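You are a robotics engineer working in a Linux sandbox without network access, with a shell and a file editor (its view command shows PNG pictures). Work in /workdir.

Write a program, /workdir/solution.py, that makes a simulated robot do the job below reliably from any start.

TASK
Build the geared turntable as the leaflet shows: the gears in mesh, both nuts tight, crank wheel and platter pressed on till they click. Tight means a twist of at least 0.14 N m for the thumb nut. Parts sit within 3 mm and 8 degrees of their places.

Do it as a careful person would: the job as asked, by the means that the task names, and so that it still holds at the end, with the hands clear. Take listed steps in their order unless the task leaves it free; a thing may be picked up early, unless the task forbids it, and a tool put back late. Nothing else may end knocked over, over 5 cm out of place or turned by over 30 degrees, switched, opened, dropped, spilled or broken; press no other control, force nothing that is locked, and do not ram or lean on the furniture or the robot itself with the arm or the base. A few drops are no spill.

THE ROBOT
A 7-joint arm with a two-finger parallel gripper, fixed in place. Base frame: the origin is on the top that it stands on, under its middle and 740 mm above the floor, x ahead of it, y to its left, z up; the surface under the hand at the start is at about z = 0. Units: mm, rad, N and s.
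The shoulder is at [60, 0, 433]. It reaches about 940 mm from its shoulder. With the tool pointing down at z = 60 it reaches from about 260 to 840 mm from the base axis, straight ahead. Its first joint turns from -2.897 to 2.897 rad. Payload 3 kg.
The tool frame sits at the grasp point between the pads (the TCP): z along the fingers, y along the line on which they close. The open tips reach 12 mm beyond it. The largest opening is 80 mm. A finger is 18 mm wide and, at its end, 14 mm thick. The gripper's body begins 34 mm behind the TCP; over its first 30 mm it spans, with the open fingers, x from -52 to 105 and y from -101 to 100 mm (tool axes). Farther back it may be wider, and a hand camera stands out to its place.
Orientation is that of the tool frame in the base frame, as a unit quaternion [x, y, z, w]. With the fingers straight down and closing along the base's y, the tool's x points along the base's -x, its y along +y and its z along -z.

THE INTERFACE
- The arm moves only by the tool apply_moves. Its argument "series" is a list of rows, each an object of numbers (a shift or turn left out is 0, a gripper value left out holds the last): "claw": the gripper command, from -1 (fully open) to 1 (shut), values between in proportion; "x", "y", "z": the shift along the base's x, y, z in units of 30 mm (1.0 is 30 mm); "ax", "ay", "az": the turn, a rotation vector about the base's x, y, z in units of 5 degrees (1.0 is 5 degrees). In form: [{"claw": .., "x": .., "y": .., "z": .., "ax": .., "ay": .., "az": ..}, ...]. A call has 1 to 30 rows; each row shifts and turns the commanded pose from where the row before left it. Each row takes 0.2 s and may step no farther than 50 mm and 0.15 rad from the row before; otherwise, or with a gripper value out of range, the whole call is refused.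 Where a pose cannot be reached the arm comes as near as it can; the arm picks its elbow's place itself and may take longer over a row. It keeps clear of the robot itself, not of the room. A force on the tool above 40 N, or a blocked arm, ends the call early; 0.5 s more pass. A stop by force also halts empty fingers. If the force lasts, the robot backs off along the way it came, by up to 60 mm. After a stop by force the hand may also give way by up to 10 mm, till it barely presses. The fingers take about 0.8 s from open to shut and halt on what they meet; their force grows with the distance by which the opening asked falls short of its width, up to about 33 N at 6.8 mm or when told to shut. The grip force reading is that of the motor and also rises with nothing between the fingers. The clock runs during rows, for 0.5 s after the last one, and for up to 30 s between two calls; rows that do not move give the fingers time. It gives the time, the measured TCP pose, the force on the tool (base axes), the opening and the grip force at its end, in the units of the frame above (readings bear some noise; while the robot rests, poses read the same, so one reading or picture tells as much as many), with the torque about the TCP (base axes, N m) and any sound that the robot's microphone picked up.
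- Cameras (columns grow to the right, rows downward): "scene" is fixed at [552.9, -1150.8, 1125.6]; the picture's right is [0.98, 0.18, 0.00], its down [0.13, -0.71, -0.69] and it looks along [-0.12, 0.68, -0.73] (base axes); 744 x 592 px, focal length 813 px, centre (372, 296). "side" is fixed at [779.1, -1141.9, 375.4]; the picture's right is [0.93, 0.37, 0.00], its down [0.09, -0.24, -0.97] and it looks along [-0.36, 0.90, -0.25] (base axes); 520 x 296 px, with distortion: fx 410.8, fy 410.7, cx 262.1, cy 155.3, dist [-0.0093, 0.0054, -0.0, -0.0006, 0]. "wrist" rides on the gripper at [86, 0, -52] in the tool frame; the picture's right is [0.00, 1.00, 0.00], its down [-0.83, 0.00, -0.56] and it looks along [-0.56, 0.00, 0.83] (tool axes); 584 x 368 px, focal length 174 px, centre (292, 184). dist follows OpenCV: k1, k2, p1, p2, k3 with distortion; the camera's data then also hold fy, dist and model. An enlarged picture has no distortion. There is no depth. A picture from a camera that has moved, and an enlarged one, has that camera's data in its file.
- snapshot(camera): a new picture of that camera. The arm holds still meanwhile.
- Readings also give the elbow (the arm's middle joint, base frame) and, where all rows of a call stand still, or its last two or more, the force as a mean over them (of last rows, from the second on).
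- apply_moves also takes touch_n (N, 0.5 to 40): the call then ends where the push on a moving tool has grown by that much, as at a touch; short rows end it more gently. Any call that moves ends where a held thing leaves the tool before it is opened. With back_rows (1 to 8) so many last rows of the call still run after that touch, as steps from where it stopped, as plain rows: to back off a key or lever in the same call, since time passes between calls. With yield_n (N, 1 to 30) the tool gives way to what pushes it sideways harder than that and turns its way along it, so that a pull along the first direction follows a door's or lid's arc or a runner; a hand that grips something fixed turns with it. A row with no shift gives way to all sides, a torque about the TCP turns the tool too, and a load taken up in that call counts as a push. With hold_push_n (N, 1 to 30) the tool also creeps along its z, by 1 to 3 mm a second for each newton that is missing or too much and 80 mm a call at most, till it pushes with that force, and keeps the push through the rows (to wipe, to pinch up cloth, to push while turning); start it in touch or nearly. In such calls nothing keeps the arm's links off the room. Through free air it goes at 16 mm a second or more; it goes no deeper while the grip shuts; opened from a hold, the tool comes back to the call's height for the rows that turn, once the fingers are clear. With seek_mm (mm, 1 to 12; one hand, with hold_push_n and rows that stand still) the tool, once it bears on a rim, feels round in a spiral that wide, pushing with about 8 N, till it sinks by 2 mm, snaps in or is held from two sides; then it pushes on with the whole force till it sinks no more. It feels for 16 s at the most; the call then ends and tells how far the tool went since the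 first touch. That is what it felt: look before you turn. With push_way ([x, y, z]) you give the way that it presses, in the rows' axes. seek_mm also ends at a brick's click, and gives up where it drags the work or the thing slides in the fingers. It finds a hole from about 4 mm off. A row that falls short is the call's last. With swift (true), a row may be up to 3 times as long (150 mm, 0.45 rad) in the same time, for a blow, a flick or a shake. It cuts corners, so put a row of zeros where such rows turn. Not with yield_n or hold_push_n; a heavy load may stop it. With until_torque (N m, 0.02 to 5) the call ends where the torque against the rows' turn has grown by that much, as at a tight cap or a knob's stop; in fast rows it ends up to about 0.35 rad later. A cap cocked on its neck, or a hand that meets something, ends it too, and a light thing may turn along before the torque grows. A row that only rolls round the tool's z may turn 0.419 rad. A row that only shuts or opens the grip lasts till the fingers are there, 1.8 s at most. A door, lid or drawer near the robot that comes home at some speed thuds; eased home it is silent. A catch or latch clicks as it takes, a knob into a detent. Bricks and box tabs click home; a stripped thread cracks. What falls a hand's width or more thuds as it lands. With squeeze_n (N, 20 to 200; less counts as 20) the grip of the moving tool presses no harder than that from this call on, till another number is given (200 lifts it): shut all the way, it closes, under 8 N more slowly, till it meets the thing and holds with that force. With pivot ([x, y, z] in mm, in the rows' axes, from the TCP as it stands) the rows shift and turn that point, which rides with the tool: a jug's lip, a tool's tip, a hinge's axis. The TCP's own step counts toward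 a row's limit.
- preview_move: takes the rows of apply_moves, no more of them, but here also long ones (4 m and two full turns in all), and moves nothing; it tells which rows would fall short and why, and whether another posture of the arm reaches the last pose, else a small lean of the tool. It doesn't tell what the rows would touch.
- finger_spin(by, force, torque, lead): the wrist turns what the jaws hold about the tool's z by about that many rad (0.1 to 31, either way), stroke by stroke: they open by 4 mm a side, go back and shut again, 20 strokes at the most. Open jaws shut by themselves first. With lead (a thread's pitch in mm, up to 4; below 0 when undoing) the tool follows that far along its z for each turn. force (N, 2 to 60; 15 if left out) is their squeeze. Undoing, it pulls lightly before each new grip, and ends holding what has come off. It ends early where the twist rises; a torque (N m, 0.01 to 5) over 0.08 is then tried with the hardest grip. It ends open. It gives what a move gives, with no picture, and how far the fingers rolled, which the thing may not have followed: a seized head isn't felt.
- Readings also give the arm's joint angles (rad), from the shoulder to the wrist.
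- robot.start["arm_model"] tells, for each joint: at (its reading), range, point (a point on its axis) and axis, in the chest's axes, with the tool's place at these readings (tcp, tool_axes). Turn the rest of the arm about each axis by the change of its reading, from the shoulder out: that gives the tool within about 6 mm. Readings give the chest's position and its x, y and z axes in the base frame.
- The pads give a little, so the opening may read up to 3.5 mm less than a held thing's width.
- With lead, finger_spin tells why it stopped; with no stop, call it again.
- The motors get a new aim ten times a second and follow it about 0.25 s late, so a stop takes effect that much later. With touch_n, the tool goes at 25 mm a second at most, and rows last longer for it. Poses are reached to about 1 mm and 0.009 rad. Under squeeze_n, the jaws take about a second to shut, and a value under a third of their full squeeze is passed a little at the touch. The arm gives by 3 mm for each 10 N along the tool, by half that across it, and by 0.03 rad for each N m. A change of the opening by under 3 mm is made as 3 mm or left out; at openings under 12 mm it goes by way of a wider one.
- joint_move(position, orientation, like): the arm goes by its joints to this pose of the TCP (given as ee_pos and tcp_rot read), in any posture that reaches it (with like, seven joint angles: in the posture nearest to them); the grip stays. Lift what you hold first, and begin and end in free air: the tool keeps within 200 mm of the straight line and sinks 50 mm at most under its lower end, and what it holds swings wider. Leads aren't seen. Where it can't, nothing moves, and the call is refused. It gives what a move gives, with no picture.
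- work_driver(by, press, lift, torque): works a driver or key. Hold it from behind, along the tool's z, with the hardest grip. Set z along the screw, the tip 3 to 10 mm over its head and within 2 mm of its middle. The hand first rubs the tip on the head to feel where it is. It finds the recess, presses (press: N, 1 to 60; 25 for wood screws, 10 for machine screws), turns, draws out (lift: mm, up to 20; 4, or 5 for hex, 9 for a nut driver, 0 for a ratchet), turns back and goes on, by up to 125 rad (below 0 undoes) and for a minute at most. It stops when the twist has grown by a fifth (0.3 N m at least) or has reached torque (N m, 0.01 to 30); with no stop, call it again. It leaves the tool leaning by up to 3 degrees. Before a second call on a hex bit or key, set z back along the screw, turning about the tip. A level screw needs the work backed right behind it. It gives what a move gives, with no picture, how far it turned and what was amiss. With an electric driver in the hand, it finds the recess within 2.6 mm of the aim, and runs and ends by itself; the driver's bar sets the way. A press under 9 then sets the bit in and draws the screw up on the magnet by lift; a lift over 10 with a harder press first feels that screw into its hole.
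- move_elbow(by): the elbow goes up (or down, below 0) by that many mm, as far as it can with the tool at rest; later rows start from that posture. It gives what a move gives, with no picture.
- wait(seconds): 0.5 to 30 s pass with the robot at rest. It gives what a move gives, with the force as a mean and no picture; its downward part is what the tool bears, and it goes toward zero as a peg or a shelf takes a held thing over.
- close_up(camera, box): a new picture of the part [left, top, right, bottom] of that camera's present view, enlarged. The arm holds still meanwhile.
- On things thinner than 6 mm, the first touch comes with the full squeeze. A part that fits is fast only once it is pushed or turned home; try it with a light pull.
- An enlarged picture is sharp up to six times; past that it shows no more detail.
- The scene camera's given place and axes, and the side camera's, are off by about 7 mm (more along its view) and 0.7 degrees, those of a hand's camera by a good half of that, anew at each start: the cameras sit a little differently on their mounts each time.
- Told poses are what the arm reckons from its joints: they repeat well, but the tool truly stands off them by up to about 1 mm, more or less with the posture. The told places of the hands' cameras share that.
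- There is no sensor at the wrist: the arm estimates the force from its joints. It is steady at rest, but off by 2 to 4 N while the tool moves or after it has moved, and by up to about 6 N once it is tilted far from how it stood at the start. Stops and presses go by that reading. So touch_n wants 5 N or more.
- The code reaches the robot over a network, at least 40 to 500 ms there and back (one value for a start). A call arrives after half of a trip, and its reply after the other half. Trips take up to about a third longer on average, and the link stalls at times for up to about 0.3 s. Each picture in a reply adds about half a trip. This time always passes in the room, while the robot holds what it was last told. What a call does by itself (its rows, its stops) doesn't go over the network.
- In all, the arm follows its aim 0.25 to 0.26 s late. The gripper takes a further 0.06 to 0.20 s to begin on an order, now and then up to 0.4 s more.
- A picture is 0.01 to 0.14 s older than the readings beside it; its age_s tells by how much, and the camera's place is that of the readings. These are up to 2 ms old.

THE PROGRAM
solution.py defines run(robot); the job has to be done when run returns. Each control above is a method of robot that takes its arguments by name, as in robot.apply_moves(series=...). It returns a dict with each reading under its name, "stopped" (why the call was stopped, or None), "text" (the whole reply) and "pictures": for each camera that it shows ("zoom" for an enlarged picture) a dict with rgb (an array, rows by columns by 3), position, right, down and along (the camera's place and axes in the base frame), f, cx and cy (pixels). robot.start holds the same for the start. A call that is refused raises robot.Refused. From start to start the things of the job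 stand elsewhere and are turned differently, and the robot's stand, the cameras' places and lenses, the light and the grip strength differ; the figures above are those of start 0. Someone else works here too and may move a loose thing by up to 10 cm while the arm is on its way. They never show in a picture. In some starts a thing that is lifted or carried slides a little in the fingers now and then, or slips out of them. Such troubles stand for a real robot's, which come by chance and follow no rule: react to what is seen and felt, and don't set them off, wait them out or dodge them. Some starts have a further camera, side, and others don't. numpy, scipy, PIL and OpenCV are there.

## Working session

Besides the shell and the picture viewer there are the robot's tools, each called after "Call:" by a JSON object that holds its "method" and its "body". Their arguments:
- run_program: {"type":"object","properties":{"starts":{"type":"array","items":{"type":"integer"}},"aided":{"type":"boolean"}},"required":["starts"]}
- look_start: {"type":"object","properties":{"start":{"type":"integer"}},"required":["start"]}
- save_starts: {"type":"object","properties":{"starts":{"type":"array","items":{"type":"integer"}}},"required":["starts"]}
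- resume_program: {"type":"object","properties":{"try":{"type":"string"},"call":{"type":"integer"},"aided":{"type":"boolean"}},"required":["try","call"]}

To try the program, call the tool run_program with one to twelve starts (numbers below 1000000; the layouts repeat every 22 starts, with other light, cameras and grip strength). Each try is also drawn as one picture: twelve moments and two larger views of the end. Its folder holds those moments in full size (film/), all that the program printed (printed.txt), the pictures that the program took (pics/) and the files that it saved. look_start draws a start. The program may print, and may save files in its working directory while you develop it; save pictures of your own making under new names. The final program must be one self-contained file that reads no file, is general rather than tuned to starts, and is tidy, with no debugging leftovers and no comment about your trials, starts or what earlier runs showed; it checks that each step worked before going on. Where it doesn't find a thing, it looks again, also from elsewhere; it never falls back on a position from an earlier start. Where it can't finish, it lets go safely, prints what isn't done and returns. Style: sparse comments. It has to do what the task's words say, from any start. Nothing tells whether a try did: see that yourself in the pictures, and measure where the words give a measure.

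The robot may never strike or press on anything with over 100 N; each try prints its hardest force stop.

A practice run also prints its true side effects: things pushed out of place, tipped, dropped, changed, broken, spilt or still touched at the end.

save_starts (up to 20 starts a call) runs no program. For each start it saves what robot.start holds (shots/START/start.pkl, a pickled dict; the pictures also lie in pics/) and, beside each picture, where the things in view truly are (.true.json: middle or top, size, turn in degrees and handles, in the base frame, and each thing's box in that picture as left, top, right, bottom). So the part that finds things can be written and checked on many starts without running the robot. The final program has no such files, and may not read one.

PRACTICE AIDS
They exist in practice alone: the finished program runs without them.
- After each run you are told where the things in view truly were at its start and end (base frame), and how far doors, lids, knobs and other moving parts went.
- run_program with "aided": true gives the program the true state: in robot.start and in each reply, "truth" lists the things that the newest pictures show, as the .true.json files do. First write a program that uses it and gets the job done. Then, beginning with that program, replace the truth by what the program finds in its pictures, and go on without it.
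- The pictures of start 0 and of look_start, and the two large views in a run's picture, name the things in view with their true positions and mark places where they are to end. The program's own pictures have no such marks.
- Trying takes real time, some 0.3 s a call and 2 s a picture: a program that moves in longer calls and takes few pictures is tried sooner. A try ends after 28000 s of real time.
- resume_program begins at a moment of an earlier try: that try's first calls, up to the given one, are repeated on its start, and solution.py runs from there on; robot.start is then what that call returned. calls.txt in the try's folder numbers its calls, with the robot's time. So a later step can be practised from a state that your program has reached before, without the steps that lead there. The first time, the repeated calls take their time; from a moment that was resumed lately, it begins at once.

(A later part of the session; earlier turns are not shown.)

```bash
cd /workdir; cat src/e_plan.py src/ef_fallen.py
```

```text
# ---------------------------------------------------------------- keeping clear

def slab(xs, ys, zs, pad=0.0):
    return np.array([(x, y, z, pad) for x in xs for y in ys for z in zs], float)


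BODY = np.vstack([slab(np.linspace(-19, 19, 5), np.linspace(-94, 94, 21), [-34]),
                  slab([-21, 0, 21], np.linspace(-101, 101, 21), [-46]),
                  slab([-26, 0, 26], [-102, -50, 50, 102], [-70, -100, -130]),
                  slab([-52, -42, -30], [-16, 0, 16], [-44, -60, -80]),
                  slab([96], [-13, 0, 13], [-50]), slab([75, 109], [-13, 13], [-63, -72]),
                  slab([50], [0], [-84], 8), slab([0], [0], [-130], 46), slab([0], [0], [-175, -215], 62)])


def finger_points(width):
    rows = []
    for z in (12, 6, 0, -6, -14, -23):
        across = width / 2 + np.array([0, 7, 14.5]) + max(0, -0.7 * (z + 6))
        rows.append(slab([-9, 0, 9], np.r_[across, -across], [z]))
    return np.vstack(rows)


def arm_points(pose):
    """The gripper's body, the wrist and the forearm as points with a padding each."""
    wrist = wrist_centre(pose)
    forearm = wrist + np.array([0, 70, 140, 210])[:, None] * unit(SHOULDER + 120 * UP - wrist)
    return np.vstack([np.c_[pose(BODY[:, :3]), BODY[:, 3]], np.c_[forearm, np.full(4, 65)]])


class Room:
    """What is known to stand on the table."""

    def __init__(self):
        self.base = self.leaflet = self.rest = self.fallen = None
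        self.loose, self.built, self.level = [], [], 0.0

    def move_base(self, pose):
        for thing in self.built:
            thing.pose = pose @ self.base.pose.inverse() @ thing.pose
        self.base = Thing(BASE, pose)

    def things(self, *but):
        return [t for t in [self.base, self.rest, self.fallen] + self.built + self.loose if t and t not in but]

    def distance(self, points, but=()):
        x, y, z = points.T
        nearest = np.max([x - 146, y - 216, -120 - y, z - 102, 66 - z], 0)
        if self.leaflet:
            x, y, z = self.leaflet.local(points).T
            board = np.max([abs(x) - BOARD_HALF, z * BOARD_RISE[1] - y * BOARD_RISE[2], y - 195, z - 265], 0)
            nearest = np.minimum(nearest, board - 6)
        for thing in self.things(*but):
            close = norm(points - thing.middle, axis=1) < thing.kind.radius + thing.kind.height + 90
            nearest[close] = np.minimum(nearest[close], thing.distance(points[close]))
        return nearest

    def in_bounds(self, point):
        x, y, _ = self.base.pose.local(point)
        return abs(x) < 560 and abs(y) < 380 and self.distance(point[None], self.things())[0] > 3

    def clearance(self, poses, width, target=None, held=None):
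        """The least gap on the way; the fingers and what they hold may be close to the target."""
        arm = np.vstack([arm_points(pose) for pose in poses])
        ends = finger_points(width)[:, :3]
        if held:
            ends = np.vstack([ends, held.pose(held.kind.hull)])
        gaps = np.minimum(self.distance(arm[:, :3]), arm[:, 2]) - arm[:, 3] - 2
        return min(gaps.min(), self.distance(np.vstack([pose(ends) for pose in poses]), [target]).min())


REST = Kind("rest", "neutral", [(x, 26, 0, REST_TOP) for x in (-54, 54)], np.zeros((0, 6)), [], PI, [])
STANDOFF = 78.0


def backed(pose, by):
    return within_reach(pose.shifted(-by * pose.R[:, 2]))


def rolls_well(pose):
    return -103 * DEG < wrist_roll(pose.p, split(pose.R)[0]) < 193 * DEG


@dataclass
class Grasp:
    pose: Pose
    grip: Grip
    opening: float
    plain: bool

    @property
    def way(self):
        return between(backed(self.pose, STANDOFF), self.pose, [0, 0.3, 0.5, 0.65, 0.8, 0.9, 1])


def grasp_on(thing, grip, heading, lean=0.0, slide=0.0, shift=0.0):
    """The lowest corner of the fingers goes where the tips belong; slide is along the pads, shift across them."""
    R = tool_axes(heading, lean)
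    corner = -np.clip(lean / (20 * DEG), -1, 1) * (5 if grip.z < 15 else 2)
    height = max(thing.pose.p[2] + grip.z - TIP, 1.3) + (9 - abs(corner)) * abs(np.sin(lean))
    anchor = at_height(thing.pose.p + slide * level(heading) + shift * R[:, 1], height)
    plain = lean == 0 and grip.cost == 0 and (abs(slide) + abs(shift) < 4 or thing.kind is BRIDGE)
    return Grasp(Pose(anchor - R @ [corner, 0, TIP], R), grip, min(80.0, grip.width + 13 + 2 * abs(shift)), plain)


def graded_grasp(room, thing, grasp):
    """The grasp with a cost for tight gaps and a long reach, or None where it can't be made."""
    reach = stretch(grasp.pose)
    if LEAST_STRETCH + 1 < reach < MOST_STRETCH and rolls_well(grasp.pose) and room.clearance([grasp.pose], grasp.opening, thing) > 0:
        way, held = grasp.way, Thing(thing.kind, grasp.pose.inverse() @ thing.pose)
        gap = min(room.clearance(way, grasp.opening, thing), room.clearance(way[:-3], grasp.grip.width, thing, held))
        bent = norm(way[0].p - grasp.pose([0, 0, -STANDOFF]))
        if gap > 0:
            return 5 * (not grasp.plain) + max(0, reach - 708) / 2 + bent / 8 + 0.2 * max(0, 9 - gap) ** 2, grasp


def cheapest_first(options, graded):
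    """Each option begins with its least cost, and is worked out only once that can still win."""
    ranked = []
    for cost, *option in sorted(options, key=lambda entry: entry[0]):
        while ranked and ranked[0][0] <= cost:
            yield ranked.pop(0)[1]
        result = graded(*option)
        if result:
            ranked = sorted(ranked + [(cost + result[0], result[1])], key=lambda entry: entry[0])
    yield from (grasp for _, grasp in ranked)


def grasps(room, thing, now):
    """Grasps on a standing part that keep clear of everything, the plainest first."""
    roll_now, options = wrist_roll(now.p, split(now.R)[0]), []
    for grip in thing.kind.grips:
        first = thing.pose.yaw + grip.turn if grip.period else split(now.R)[0]
        for heading in first + np.arange(0, 2 * PI - 0.01, grip.period or 7.5 * DEG):
            roll = abs(wrist_roll(thing.pose.p, heading) - roll_now)
            options += [(grip.cost + roll + abs(lean) / (4 * DEG) + (abs(slide) + abs(shift)) / 2, grip, heading, lean, slide, shift)
                        for lean, slide, shift in itertools.product(steps(55, 5) * DEG, grip.slides, grip.shifts)]
    return cheapest_first(options, lambda *option: graded_grasp(room, thing, grasp_on(thing, *option)))


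# ---------------------------------------------------------------- fallen parts

PLATE_BOX = grid_of([-112, 112], [-40, 40], [0, PLATE_TOP])
GOOD_OVERLAP = 0.62


def cover(view, bodies, margin=0.0):
    """A soft mask of the pixels that these convex bodies cover."""
    image = np.zeros(view.size[::-1], np.uint8)
    for points in bodies:
        if view.camera.local(points)[:, 2].min() > 10:
            rim = cv2.convexHull((16 * view.project(points)).astype(np.int32))
            cv2.fillConvexPoly(image, rim, 255, cv2.LINE_AA, 4)
            if margin:
                cv2.polylines(image, [rim], True, 255, int(2 * margin * view.scale(points[0])) + 1, cv2.LINE_AA, 4)
    return ramp(cv2.GaussianBlur(image / np.float32(255), (0, 0), 0.8), 0.5, 1)


def traces(view, room, kind):
    """What may be a stray part of that kind in the picture, and how much each pixel can tell."""
    masks, base = colours(view), room.base
    mask, plate, posts = masks[kind.colour], cover(view, [base.pose(PLATE_BOX)], 1.5), list(base.bodies[:len(POSTS)])
    alike, others = [], []
    for thing in room.things(base, room.fallen):
        shares_colour = thing.kind.colour == kind.colour or {thing.kind.colour, kind.colour} == {"neutral", "blue"}
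        (alike if shares_colour else others).extend(thing.bodies)
    if kind.colour == "neutral":
        mask = plate * spots(view) + (1 - plate) * np.maximum(mask, ramp(shade(view), 0.1, 0.22))
        alike += posts
    if kind in (CRANK, PLATTER):
        mask = np.maximum(mask, masks["neutral"] * (1 - plate))
    alike += [base.pose(middle + grid_of([-15, 15], [-2.5, 2.5], [0])) for middle in MARKS.values()]
    size = 2 * int(view.f / 200) + 3
    mask = cv2.morphologyEx(mask, cv2.MORPH_CLOSE, cv2.getStructuringElement(cv2.MORPH_ELLIPSE, (size, size)))
    pixels = np.dstack(np.meshgrid(*map(np.arange, view.size)))
    weight = (1 - cover(view, alike, 2)) * np.maximum(mask, 1 - cover(view, others + posts, 1))
    weight *= clear_of_hand(view, view.on_plane(pixels, 0))
    return mask * weight, weight


def strays(view, room, kind):
    """Places of the patches that no known thing accounts for, the likeliest first."""
    found = []
    for pixels in blobs(traces(view, room, kind)[0], 8):
        place = view.on_plane(pixels.mean(0), 10)
        if place[2] < 11 and room.in_bounds(place):
            share = len(pixels) / max(cover(view, Thing(kind, flat_pose(*place[:2], 0, 0)).bodies).sum(), 1)
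            if 0.25 < share < 2.2:
                found.append((abs(np.log(share)), place))
    return [place for _, place in sorted(found, key=lambda entry: entry[0])]


def crossing(views, masks):
    """The point where the sight lines through the masks' middles meet."""
    lines, sums = 1e-6 * np.eye(3), np.zeros(3)
    for view, mask in zip(views, masks):
        m = cv2.moments(mask)
        if m["m00"] > 1:
            way = unit(view.on_plane([m["m10"] / m["m00"], m["m01"] / m["m00"]], 0) - view.camera.p)
            across = np.eye(3) - np.outer(way, way)
            lines, sums = lines + across, sums + across @ view.camera.p
    return np.linalg.solve(lines, sums)


def attitudes(kind):
    if kind is BRIDGE:
        return [about_z(yaw) for yaw in np.arange(0, PI, 6 * DEG)]
    tilts = np.linspace(0, PI / 2, 5) if kind.reversible else np.linspace(0, PI, 9)
    return [about_z(heading) @ turn([0, tilt, 0]) @ about_z(spin) for tilt in tilts
            for heading in np.linspace(0, 2 * PI, max(1, round(16 * np.sin(tilt))), endpoint=False)
            for spin in np.arange(4 if kind is CRANK else 1) * PI / 2]


def match_fallen(views, room, kind, place):
    """The pose, in any attitude, that rests on something and whose silhouettes agree best with the views."""
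    size = np.hypot(kind.radius, kind.height / 2)
    views = [view.shrunk(min(1.0, max(1.0, 36 / size) / view.scale(place))) for view in views]
    masks, weights = zip(*(traces(view, room, kind) for view in views))
    masks = [mask * cover(view, [box_around(place, size + 12, 0, 2 * min(size, 25))]) for view, mask in zip(views, masks)]
    centre = crossing(views, masks)

    def placed(middle, R):
        return Thing(kind, Pose(middle - R @ UP * kind.height / 2, R))

    def drawn(thing):
        return [cover(view, thing.bodies) * weight for view, weight in zip(views, weights)]

    def judged(middle, R):
        thing = placed(middle, R)
        pairs, points = list(zip(drawn(thing), masks)), thing.pose(kind.hull)
        overlap = sum(np.minimum(*pair).sum() for pair in pairs) / (1 + sum(np.maximum(*pair).sum() for pair in pairs))
        gap = min(points[:, 2].min() - room.level, room.distance(points, [room.fallen]).min())
        thing.merit = overlap - 0.012 * max(0, abs(gap) - 1)
        return thing

    def polished(best):
        for step in (3, 1.5, 0.7, 0.35):
            for _ in range(5):
                before = best
                for change in np.vstack([np.eye(6), -np.eye(6)]) * step:
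                    trial = judged(best.middle + change[:3], turn(change[3:] / size) @ best.pose.R)
                    best = trial if trial.merit > best.merit else best
                if best is before:
                    break
        return best

    trials = [judged(2 * centre - crossing(views, drawn(placed(centre, R))), R) for R in attitudes(kind)]
    return max(map(polished, sorted(trials, key=lambda t: -t.merit)[:6]), key=lambda t: t.merit)


def other_way_up(thing):
    return Thing(thing.kind, thing.pose @ Pose(thing.kind.height * UP, FLIP))


def fallen_holds(thing):
    """Costs, places, tool axes and widths of holds: across the part, best so that one go stands it up, or on its ends."""
    kind = thing.kind
    turns = [(lean, tool_axes(heading, lean)) for lean in steps(PI, 5 * DEG)
             for heading in np.arange(0, 2 * PI, PI if kind is BRIDGE else 15 * DEG)]
    for pose in [thing.pose] + [other_way_up(thing).pose] * kind.reversible:
        for (x, radius, low, high), (lean, R) in itertools.product(kind.solids, turns):
            if high - low >= 6 and abs(x) < 25:
                cost = min(22, max(0, lean - 50 * DEG, -25 * DEG - lean) / (1.5 * DEG)) + abs(x) / 5 + 20 / (high - low)
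                for extra, z in ((0, max((low + high) / 2, high - 10)), (9, high - 1), (11, low + 1)):
                    yield cost + extra, pose([x, 0, z]), pose.R @ R, 2 * radius
    if kind.radius < 15:
        for heading, side in itertools.product(steps(PI, 10 * DEG), (-1, 1)):
            yield 28, thing.middle, thing.pose.R @ about_z(heading) @ turn([side * PI / 2, 0, 0]), kind.height


def rests(held, opening):
    """Costs, tool axes and TCP heights with which the held part can be let go over the table, the most upright first."""
    axis, found = held.pose.R[:, 2], []
    for R in [turn(swing(FLIP @ axis, UP)) @ FLIP] + [tool_axes(0, lean * DEG) for lean in steps(60, 5)]:
        foot = (held.pose(held.kind.hull) @ R[2]).min()
        lowest = min(foot, (finger_points(opening)[:, :3] @ R[2]).min() - 0.5, (BODY[:, :3] @ R[2] - BODY[:, 3]).min() - 4)
        if foot - lowest < 3.5:
            found.append((np.arccos(np.clip(R[2] @ axis, -1, 1)) / DEG + 4 * (foot - lowest) + 5 * (1 + R[2, 2]), R, -lowest))
    return sorted(found, key=lambda entry: entry[0])


def held_by(tool, thing):
    """The part in the tool's axes; where both ends are alike, that one counts as the top which is easier to raise."""
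    flip = thing.kind.reversible and thing.pose.R[:, 2] @ tool.R @ [0.5, 0, -1] < 0
    return Thing(thing.kind, tool.inverse() @ (other_way_up(thing) if flip else thing).pose)


def fallen_grasps(room, thing):
    def graded(anchor, R, grip, slide, depth, play):
        pose, opening = Pose(anchor - R @ [slide, 0, depth], R), min(80.0, grip.width + play)
        pose = pose.shifted(UP * max(0, room.level + 1.5 - pose(finger_points(opening)[:, :3])[:, 2].min()))
        along, _, deep = pose.local(anchor)
        if abs(along) < 7 and deep < 10 and thing.distance(pose(finger_points(grip.width + 1)[:, :3])).min() > -0.5:
            result = graded_grasp(room, thing, Grasp(pose, grip, opening, False))
            for cost, _, _ in rests(held_by(pose, thing), opening) if result else []:
                return result[0] - 5 + min(cost, 70) / 5 + max(0, deep - 8), result[1]

    options = [(cost + extra + np.arccos(min(1, -R[2, 2])) / (12 * DEG), anchor, R, Grip(0, width), slide, depth, play)
               for cost, anchor, R, width in fallen_holds(thing) if -R[2, 2] > np.cos(56 * DEG) and abs(R[2, 1]) < 0.6
               for extra, depth, play in ((0, 3, 14), (2, 8, 14), (5, 3, 7), (7, 8, 7)) for slide in (0, -4, 4)]
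    return cheapest_first(options, graded)
```

```bash
cd /workdir; cat src/f_bench.py
```

```text
# ---------------------------------------------------------------- finding and fetching

GOOD_FIT, SURE_FIT = 0.5, 0.62
SURVEY_HEIGHT = 310.0
STANDING = [3, 3, 1.5, 0, 0, 0.1]


class Bench:
    """Moves about over the table, finds the parts and picks them up."""

    def __init__(self, robot):
        self.robot, self.arm, self.room = robot, Arm(robot), Room()
        self.eyes = Eyes(robot, self.arm)
        self.held = self.grasp = self.workplace = None
        self.searched = []

    def move(self, goal, **options):
        if not self.arm.line(goal, **options):
            raise Trouble(f"the arm was stopped ({self.arm.stopped})")

    def holding(self):
        return self.held is not None and self.arm.width > self.grasp.grip.width - 6

    def travel(self, goal):
        """Goes to a pose above the things by the lowest way that keeps clear."""
        arm, room, start = self.arm, self.room, self.arm.aim

        def gap(poses):
            return room.clearance(poses, arm.width, held=self.held)

        hang = TIP if not self.held else max(TIP, (start.p - (start @ self.held.pose)(self.held.kind.hull))[:, 2].max())
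        enough, best = min(10, gap([start, goal]) - 1), (0, None)
        short = norm(goal.p - start.p) < 30 and norm(turn_of(goal.R @ start.R.T)) < 0.3
        for z, detour in itertools.product((0, 76 + hang, 105 + hang, 200, SURVEY_HEIGHT), (False, True)):
            if (z == 0 and not short) or (detour and not room.base):
                continue
            way = [within_reach(pose.raised_to(max(z, pose.p[2]))) for pose in (start, goal)] + [goal]
            if detour:
                aside = [within_reach(pose.shifted(room.base.pose.R @ [0, -80, 0])) for pose in way[:2]]
                way[1:1] = aside
            way = [b for a, b in zip([start] + way, way) if norm(a.p - b.p) + norm(a.R - b.R) > 0.01] or [goal]
            least = gap([pose for a, b in zip([start] + way, way) for pose in between(a, b, np.linspace(0, 1, 14))])
            if least > best[0] and (short or arm.reaches(way)):
                best = (least, way)
                if least >= enough:
                    break
        if best[1] is None:
            raise Trouble("there is no clear way")
        for pose in best[1]:
            self.move(pose, rest=2 * (pose is best[1][-1]))

    def right_elbow(self):
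        """Brings the elbow back over the line from the shoulder to the hand."""
        side = np.cross(UP, outward(self.arm.pose.p)) @ (np.array(self.arm.reply["elbow"]) - SHOULDER)
        if abs(side) > 70:
            self.arm.call("move_elbow", by=100)

    def overlook(self, place):
        """Goes to where the hand camera has that place in view from high up."""
        radius = norm((place - SHOULDER)[:2]) + 20
        own = np.clip(radius, 400, 600)
        lean = np.clip(18 - (radius - own) / 6, 0, 25) * DEG
        self.travel(Pose(at_height(SHOULDER + own * outward(place), SURVEY_HEIGHT), tool_axes(azimuth(place) + PI, lean)))
        self.right_elbow()

    def home_heading(self):
        base = self.room.base.pose
        return min((base.yaw, base.yaw + PI), key=lambda h: abs(wrist_roll(base.p, h) - 25 * DEG))

    def locate_base(self):
        """Finds the base in a fixed camera or by a sweep of the hand camera, then looks at it from above."""
        if self.room.base:
            guesses = [self.room.base.pose]
        else:
            self.move(self.arm.pose.raised_to(max(self.arm.pose.p[2], SURVEY_HEIGHT)))
            guesses = [find_base(view) for view in self.eyes.fixed.values()]
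        sweep = [SHOULDER + 500 * level(a * DEG) for a in (0, 35, -35, 70, -70)]
        for place in [guess.p for guess in guesses if guess] + sweep:
            self.overlook(place)
            base = find_base(self.eyes.look(box_around(place, 170, 0, 60))) or find_base(self.eyes.look())
            if base:
                self.room.move_base(base.raised_to(self.room.level))
                return
        raise Trouble("the base is not to be seen")

    def calibrate(self):
        base, home, views = self.room.base.pose, self.home_heading(), []
        for roll, z, lean, back in ((0, 170, 0, 20), (-70, 110, 0, 20), (70, 110, 0, 20), (140, 120, 0, 20),
                                    (0, 115, 20, 40), (0, 110, 0, 110), (0, 110, 0, -50)):
            heading = home + roll * DEG * (1 if wrist_roll(base.p, home) < 45 * DEG else -1)
            pose = Pose(at_height(base.p - back * level(heading), z), tool_axes(heading, lean * DEG))
            if rolls_well(pose):
                self.travel(pose)
                for x in (-55, 55):
                    views.append(self.eyes.look(base([(x + a, y, h) for a in (-48, 48) for y, h in ((-45, 10), (3, 64))])))
        self.eyes.mount, base = calibrate(views, base)
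        self.room.move_base(base)
        self.room.level = base.p[2]

    def survey(self):
        self.locate_base()
        base, views = self.room.base.pose, []
        for x in (-260, 260, 0):
            self.overlook(base([x, 0, 0]))
            views.append(self.eyes.look())
        self.room.leaflet = find_leaflet(views, base)
        self.calibrate()
        for x in (0, -260, 260):
            self.overlook(base([x, -20, 0]))
            self.scan()

    def in_play(self, thing):
        """Whether a part can stand on the table at that place."""
        room = self.room
        return room.in_bounds(thing.middle) and room.distance(thing.middle[None], room.loose + [room.rest])[0] > 3

    def note(self, thing):
        """Enters a part in the room, in place of whatever was thought to be there."""
        room = self.room
        room.loose = [t for t in room.loose if t.distance(thing.middle) > 3 and thing.distance(t.middle) > 3] + [thing]
        if thing.kind is BRIDGE and thing.pose.p[2] > REST_TOP / 2:
            room.rest = Thing(REST, thing.pose.raised_to(0))

    def identify(self, guesses):
        """Enlarges a patch and fits the parts that it may be."""
        first = guesses[0]
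        view = self.eyes.look(max(guesses, key=lambda t: t.kind.radius).surround(12))
        nearer = [t for t in sightings(view) if norm(t.middle - first.middle) < 12 + 0.3 * first.kind.radius]
        kinds = {(t.kind, round(t.pose.p[2])): t for t in (nearer or guesses)[::-1]}
        fits = [(match_standing(view, Thing(t.kind, t.pose.shifted(self.room.level * UP))), t.merit) for t in kinds.values()]
        best, _ = max(fits, key=lambda fit: fit[0].merit + 0.2 * fit[1])
        if best.merit > GOOD_FIT:
            self.note(best)

    def scan(self, points=None):
        """Brings what is known of the loose parts up to date with what the hand camera sees."""
        view, room = self.eyes.look(points), self.room
        bare = np.minimum(colours(view)["wood"], 1 - spots(view))
        for thing in list(room.loose):
            core = thing.middle + 0.5 * (thing.pose(thing.kind.hull) - thing.middle)
            if clear_of_hand(view, core).all() and sample(bare, view.project(core)).mean() > 0.75:
                room.loose.remove(thing)

        def is_at(thing, sighting):
            apart = norm(view.project(thing.middle) - view.project(sighting.middle)) / view.scale(thing.middle)
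            return thing.kind.colour == sighting.kind.colour and apart < 5 + 0.05 * thing.kind.radius

        seen = [t for t in sightings(view) if self.in_play(t)]
        while seen:
            same = [t for t in seen if norm(t.middle - seen[0].middle) < 8 + 0.3 * seen[0].kind.radius]
            seen = [t for t in seen if t not in same]
            inside = any(k.kind.radius > 1.5 * same[0].kind.radius and k.distance(same[0].middle) < 10 for k in room.loose)
            if not inside and not any(is_at(k, t) for k in room.loose for t in same):
                self.identify(same)

    def count(self, kind):
        return sum(t.kind is kind for t in self.room.loose)

    def examine(self, kind, place):
        """Fits a part in any attitude to what lies at that place, as seen from three sides."""
        views, size = [], kind.radius + kind.height / 2
        for roll in (0, 70, -70, 140, 35):
            heading = azimuth(place) + PI + roll * DEG
            pose = Pose(at_height(place + (24 - size / 3) * level(heading), 115 + size / 2), tool_axes(heading))
            with contextlib.suppress(Trouble):
                self.travel(within_reach(pose))
                views.append(self.eyes.look(box_around(place, size + 35, 0, 30)))
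            if len(views) == 3:
                break
        return match_fallen(views, self.room, kind, place) if len(views) > 1 else None

    def fallen_in_view(self, kind):
        """A part of that kind that the hand camera sees out of place; no spot is examined for ever."""
        self.room.fallen = None
        places = [p for p in strays(self.eyes.look(), self.room, kind)
                  if sum(k is kind and norm(p - q) < 12 for k, q in self.searched) < 3]
        for place in places[:3]:
            self.searched.append((kind, place))
            thing = self.examine(kind, place)
            if not thing or thing.merit < GOOD_OVERLAP:
                self.searched += [(kind, place)] * 2
            elif thing.pose.tilt > 20 * DEG or norm((thing.pose.p - self.workplace)[:2]) > 5:
                return thing

    def rescue(self, kind):
        """Takes up a fallen part and rests it as upright as the hand can, till it stands on the table."""
        arm, room, known = self.arm, self.room, self.count(kind)
        for _ in range(4):
            thing = room.fallen = self.fallen_in_view(kind)
            if not thing:
                return
            grasp = self.first_in_reach(fallen_grasps(room, thing), kind)
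            self.close_in(grasp)
            self.grip(grasp, kind)
            self.held, room.fallen = held_by(grasp.pose, thing), None
            self.move(arm.aim.shifted(4 * UP), speed=20)
            self.move(grasp.way[0], speed=60, rest=1)
            self.overlook(self.set_aside())
            self.scan()
            if self.count(kind) > known:
                return

    def find(self, kind):
        """A loose part of that kind; where none is known, the table is searched."""
        base = self.room.base.pose
        places = [base([x, y, 0]) for y in (-20, -200, 160) for x in (0, -300, 300)]
        while not self.count(kind):
            if not places:
                raise Missing(f"no {kind.name} is to be seen")
            self.overlook(places.pop(0))
            self.scan()
            if not self.count(kind):
                self.rescue(kind)
        return min((t for t in self.room.loose if t.kind is kind), key=lambda t: abs(norm((t.pose.p - SHOULDER)[:2]) - 500))

    def can_take(self, grasp):
        way = grasp.way
        return self.arm.reaches([within_reach(way[0].raised_to(max(way[0].p[2], self.arm.aim.p[2]))), way[0], way[3], way[-1]])

    def first_in_reach(self, choice, kind):
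        for grasp in filter(self.can_take, itertools.islice(choice, 40)):
            return grasp
        raise Trouble(f"the {kind.name} can't be reached")

    def line_up(self, kind):
        """Brings the open hand over a part of that kind, as seen from there."""
        room = self.room
        for _ in range(6):
            thing = self.find(kind)
            grasp = self.first_in_reach(grasps(room, thing, self.arm.aim), kind)
            self.travel(grasp.way[0])
            self.arm.open_to(80)
            self.scan(box_around(thing.pose.p, 130, 0, 30))
            view = self.eyes.look(thing.surround(9))
            fit = match_standing(view, thing)
            room.loose = [t for t in room.loose if t is not thing]
            if fit.merit > GOOD_FIT:
                self.note(fit)
                twist = about_z(wrap(fit.pose.yaw - thing.pose.yaw, grasp.grip.period) if grasp.grip.period else 0)
                grasp.pose = Pose(fit.pose.p + twist @ (grasp.pose.p - thing.pose.p), twist @ grasp.pose.R)
                if room.clearance(grasp.way, grasp.opening, fit) > 0 and self.can_take(grasp):
                    return fit, grasp, view
        raise Trouble(f"the {kind.name} does not stay in view")

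    def close_in(self, grasp):
        arm, way = self.arm, grasp.way
        self.travel(way[0])
        arm.open_to(grasp.opening)
        self.grasp = grasp
        self.move(way[1], rest=1)
        arm.settle(way[1], 0.8)
        if not arm.follow(between(way[1], way[3], np.arange(1, 7) / 6) + between(way[3], way[-1], np.arange(1, 11) / 10), 2, touch_n=10):
            raise Trouble("the fingers met something")
        arm.settle(grasp.pose, 0.6)

    def grip(self, grasp, kind):
        self.arm.open_to(0)
        if not -5 < self.arm.width - grasp.grip.width < 2:
            raise Trouble(f"the {kind.name} is not in the fingers")

    def pick(self, kind):
        arm = self.arm
        thing, grasp, above = self.line_up(kind)
        self.close_in(grasp)
        beside = self.eyes.look(thing.surround(5))
        freedom = np.multiply(STANDING, [1, 1, 1, 1, 1, kind.period > 0])
        fit = refine([above, beside], thing, freedom, reaches=(2, 1.2, 0.7, 0.4))
        if refine([beside], fit, freedom / 20).merit < 0.4:
            raise Trouble(f"the {kind.name} is no longer there")
        self.room.loose.remove(thing)
        self.grip(grasp, kind)
        local, way = arm.pose.inverse() @ fit.pose, grasp.way
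        self.held = Thing(kind, local.shifted([0, -local.p[1], 0]))
        self.held = self.seen_in_hand([0.7, 0.7, 0.05, 0.003, 0.003, 0.05])
        arm.follow(between(arm.aim, way[3], [0.1, 0.3, 0.6, 1]) + way[2::-1], 2)
        self.check_hold()

    def seen_in_hand(self, freedom, search=False):
        tool, kind = self.arm.pose, self.held.kind
        guess = Thing(kind, tool @ self.held.pose)
        freedom = np.multiply(freedom, [1, 1, 1, 1, 1, kind.period > 0])
        view = self.eyes.look(guess.surround(8))
        fit = refine([view], guess, freedom, tool.R, reaches=(1.5, 0.8, 0.4))
        if search and fit.merit < self.held.merit - 0.12:
            slid = match(view, guess, grid_of(steps(6, 0.6), [0], np.arange(-7, 13, 0.6)),
                         grid_of([0], steps(15 * DEG, 3 * DEG), [0]), freedom, tool.R)
            fit = slid if slid.merit > fit.merit + 0.08 else fit
        return Thing(kind, tool.inverse() @ fit.pose, fit.merit)

    def check_hold(self):
        """Follows a slide in the fingers; one view can't tell small shifts along its line of sight."""
        now = self.seen_in_hand([1.5, 0.7, 1.5, 0.02, 0.05, 0.05], search=True) if self.holding() else None
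        if not now or now.merit < 0.45:
            raise Trouble("the part is not where it was gripped")
        slide, sight_line = now.middle - self.held.middle, unit(now.middle - self.eyes.mount.p)
        doubt = np.clip(slide[0] / sight_line[0], -1.3, 1.3) * sight_line
        if norm(slide - doubt) > 0.7 or norm(turn_of(now.pose.R @ self.held.pose.R.T)) > 2 * DEG:
            self.held = Thing(now.kind, now.pose.shifted(-doubt), now.merit)
        if norm(slide - doubt) > 3:
            self.grasp.plain = False

    def tool_for(self, place, heading, yaw=None, period=None):
        """The tool pose, near that heading, that stands the held part upright at place."""
        R = tool_axes(heading)
        R = turn(swing(R @ self.held.pose.R[:, 2], UP)) @ R
        if yaw is not None:
            R = about_z(wrap(yaw - bearing_of(R @ self.held.pose.R[:, 0]), period)) @ R
        return Pose(place - R @ self.held.pose.p, R)

    def settings(self):
        """Ways to rest the held part on a roomy spot of the table, the most upright first."""
        arm, room, held, opening = self.arm, self.room, self.held, self.grasp.opening
        places = room.base.pose(grid_of(steps(260, 20), np.arange(-180, 61, 20), [0]))
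        gaps = room.distance(places + 5 * UP) - min(held.kind.radius, 40)
        radii = norm((places - SHOULDER)[:, :2], axis=1)
        costs = norm(places - arm.aim.p, axis=1) / 8 + np.maximum(0, 65 - gaps) + np.maximum(0, abs(radii - 520) - 170)
        for _, R, height in rests(held, opening):
            for place, roll in itertools.product(places[np.argsort(costs)[:25]], np.array([0, 60, -60, 120, -120, 180]) * DEG):
                turned = about_z(split(arm.aim.R)[0] + azimuth(place) - azimuth(arm.aim.p) + roll) @ R
                down = Grasp(Pose(place - at_height(turned @ held.pose.p, -height), turned), self.grasp.grip, opening, False)
                if LEAST_STRETCH < stretch(down.pose) < MOST_STRETCH and rolls_well(down.pose):
                    if room.clearance(down.way, opening, held=held) > 1.5:
                        yield down

    def set_aside(self):
        """Rests the held part on a free spot where it can be taken from straight above, and tells where."""
        arm, held = self.arm, self.held
        down = self.first_in_reach(self.settings(), held.kind)
        self.travel(down.way[0])
        self.move(down.pose.shifted(14 * UP), speed=80, rest=1)
        arm.settle(down.pose.shifted(5 * UP), 0.8)
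        arm.line(down.pose.shifted(-2 * UP), speed=5, rest=1, touch_n=7)
        rested = down.pose @ held.pose
        if rested.tilt < 3 * DEG:
            self.note(Thing(held.kind, flat_pose(*rested.p[:2], self.room.level, rested.yaw), 1.0))
        self.held = self.grasp = None
        arm.open_to(down.opening)
        arm.follow(down.way[-2::-1], 1)
        return rested.p

    def fetch(self, kind):
        """Ends with such a part held squarely, by way of a free spot where it lay awkwardly."""
        self.pick(kind)
        for _ in range(3):
            if self.grasp.plain:
                return
            self.set_aside()
            self.pick(kind)
        raise Trouble(f"the {kind.name} can't be taken squarely")
```

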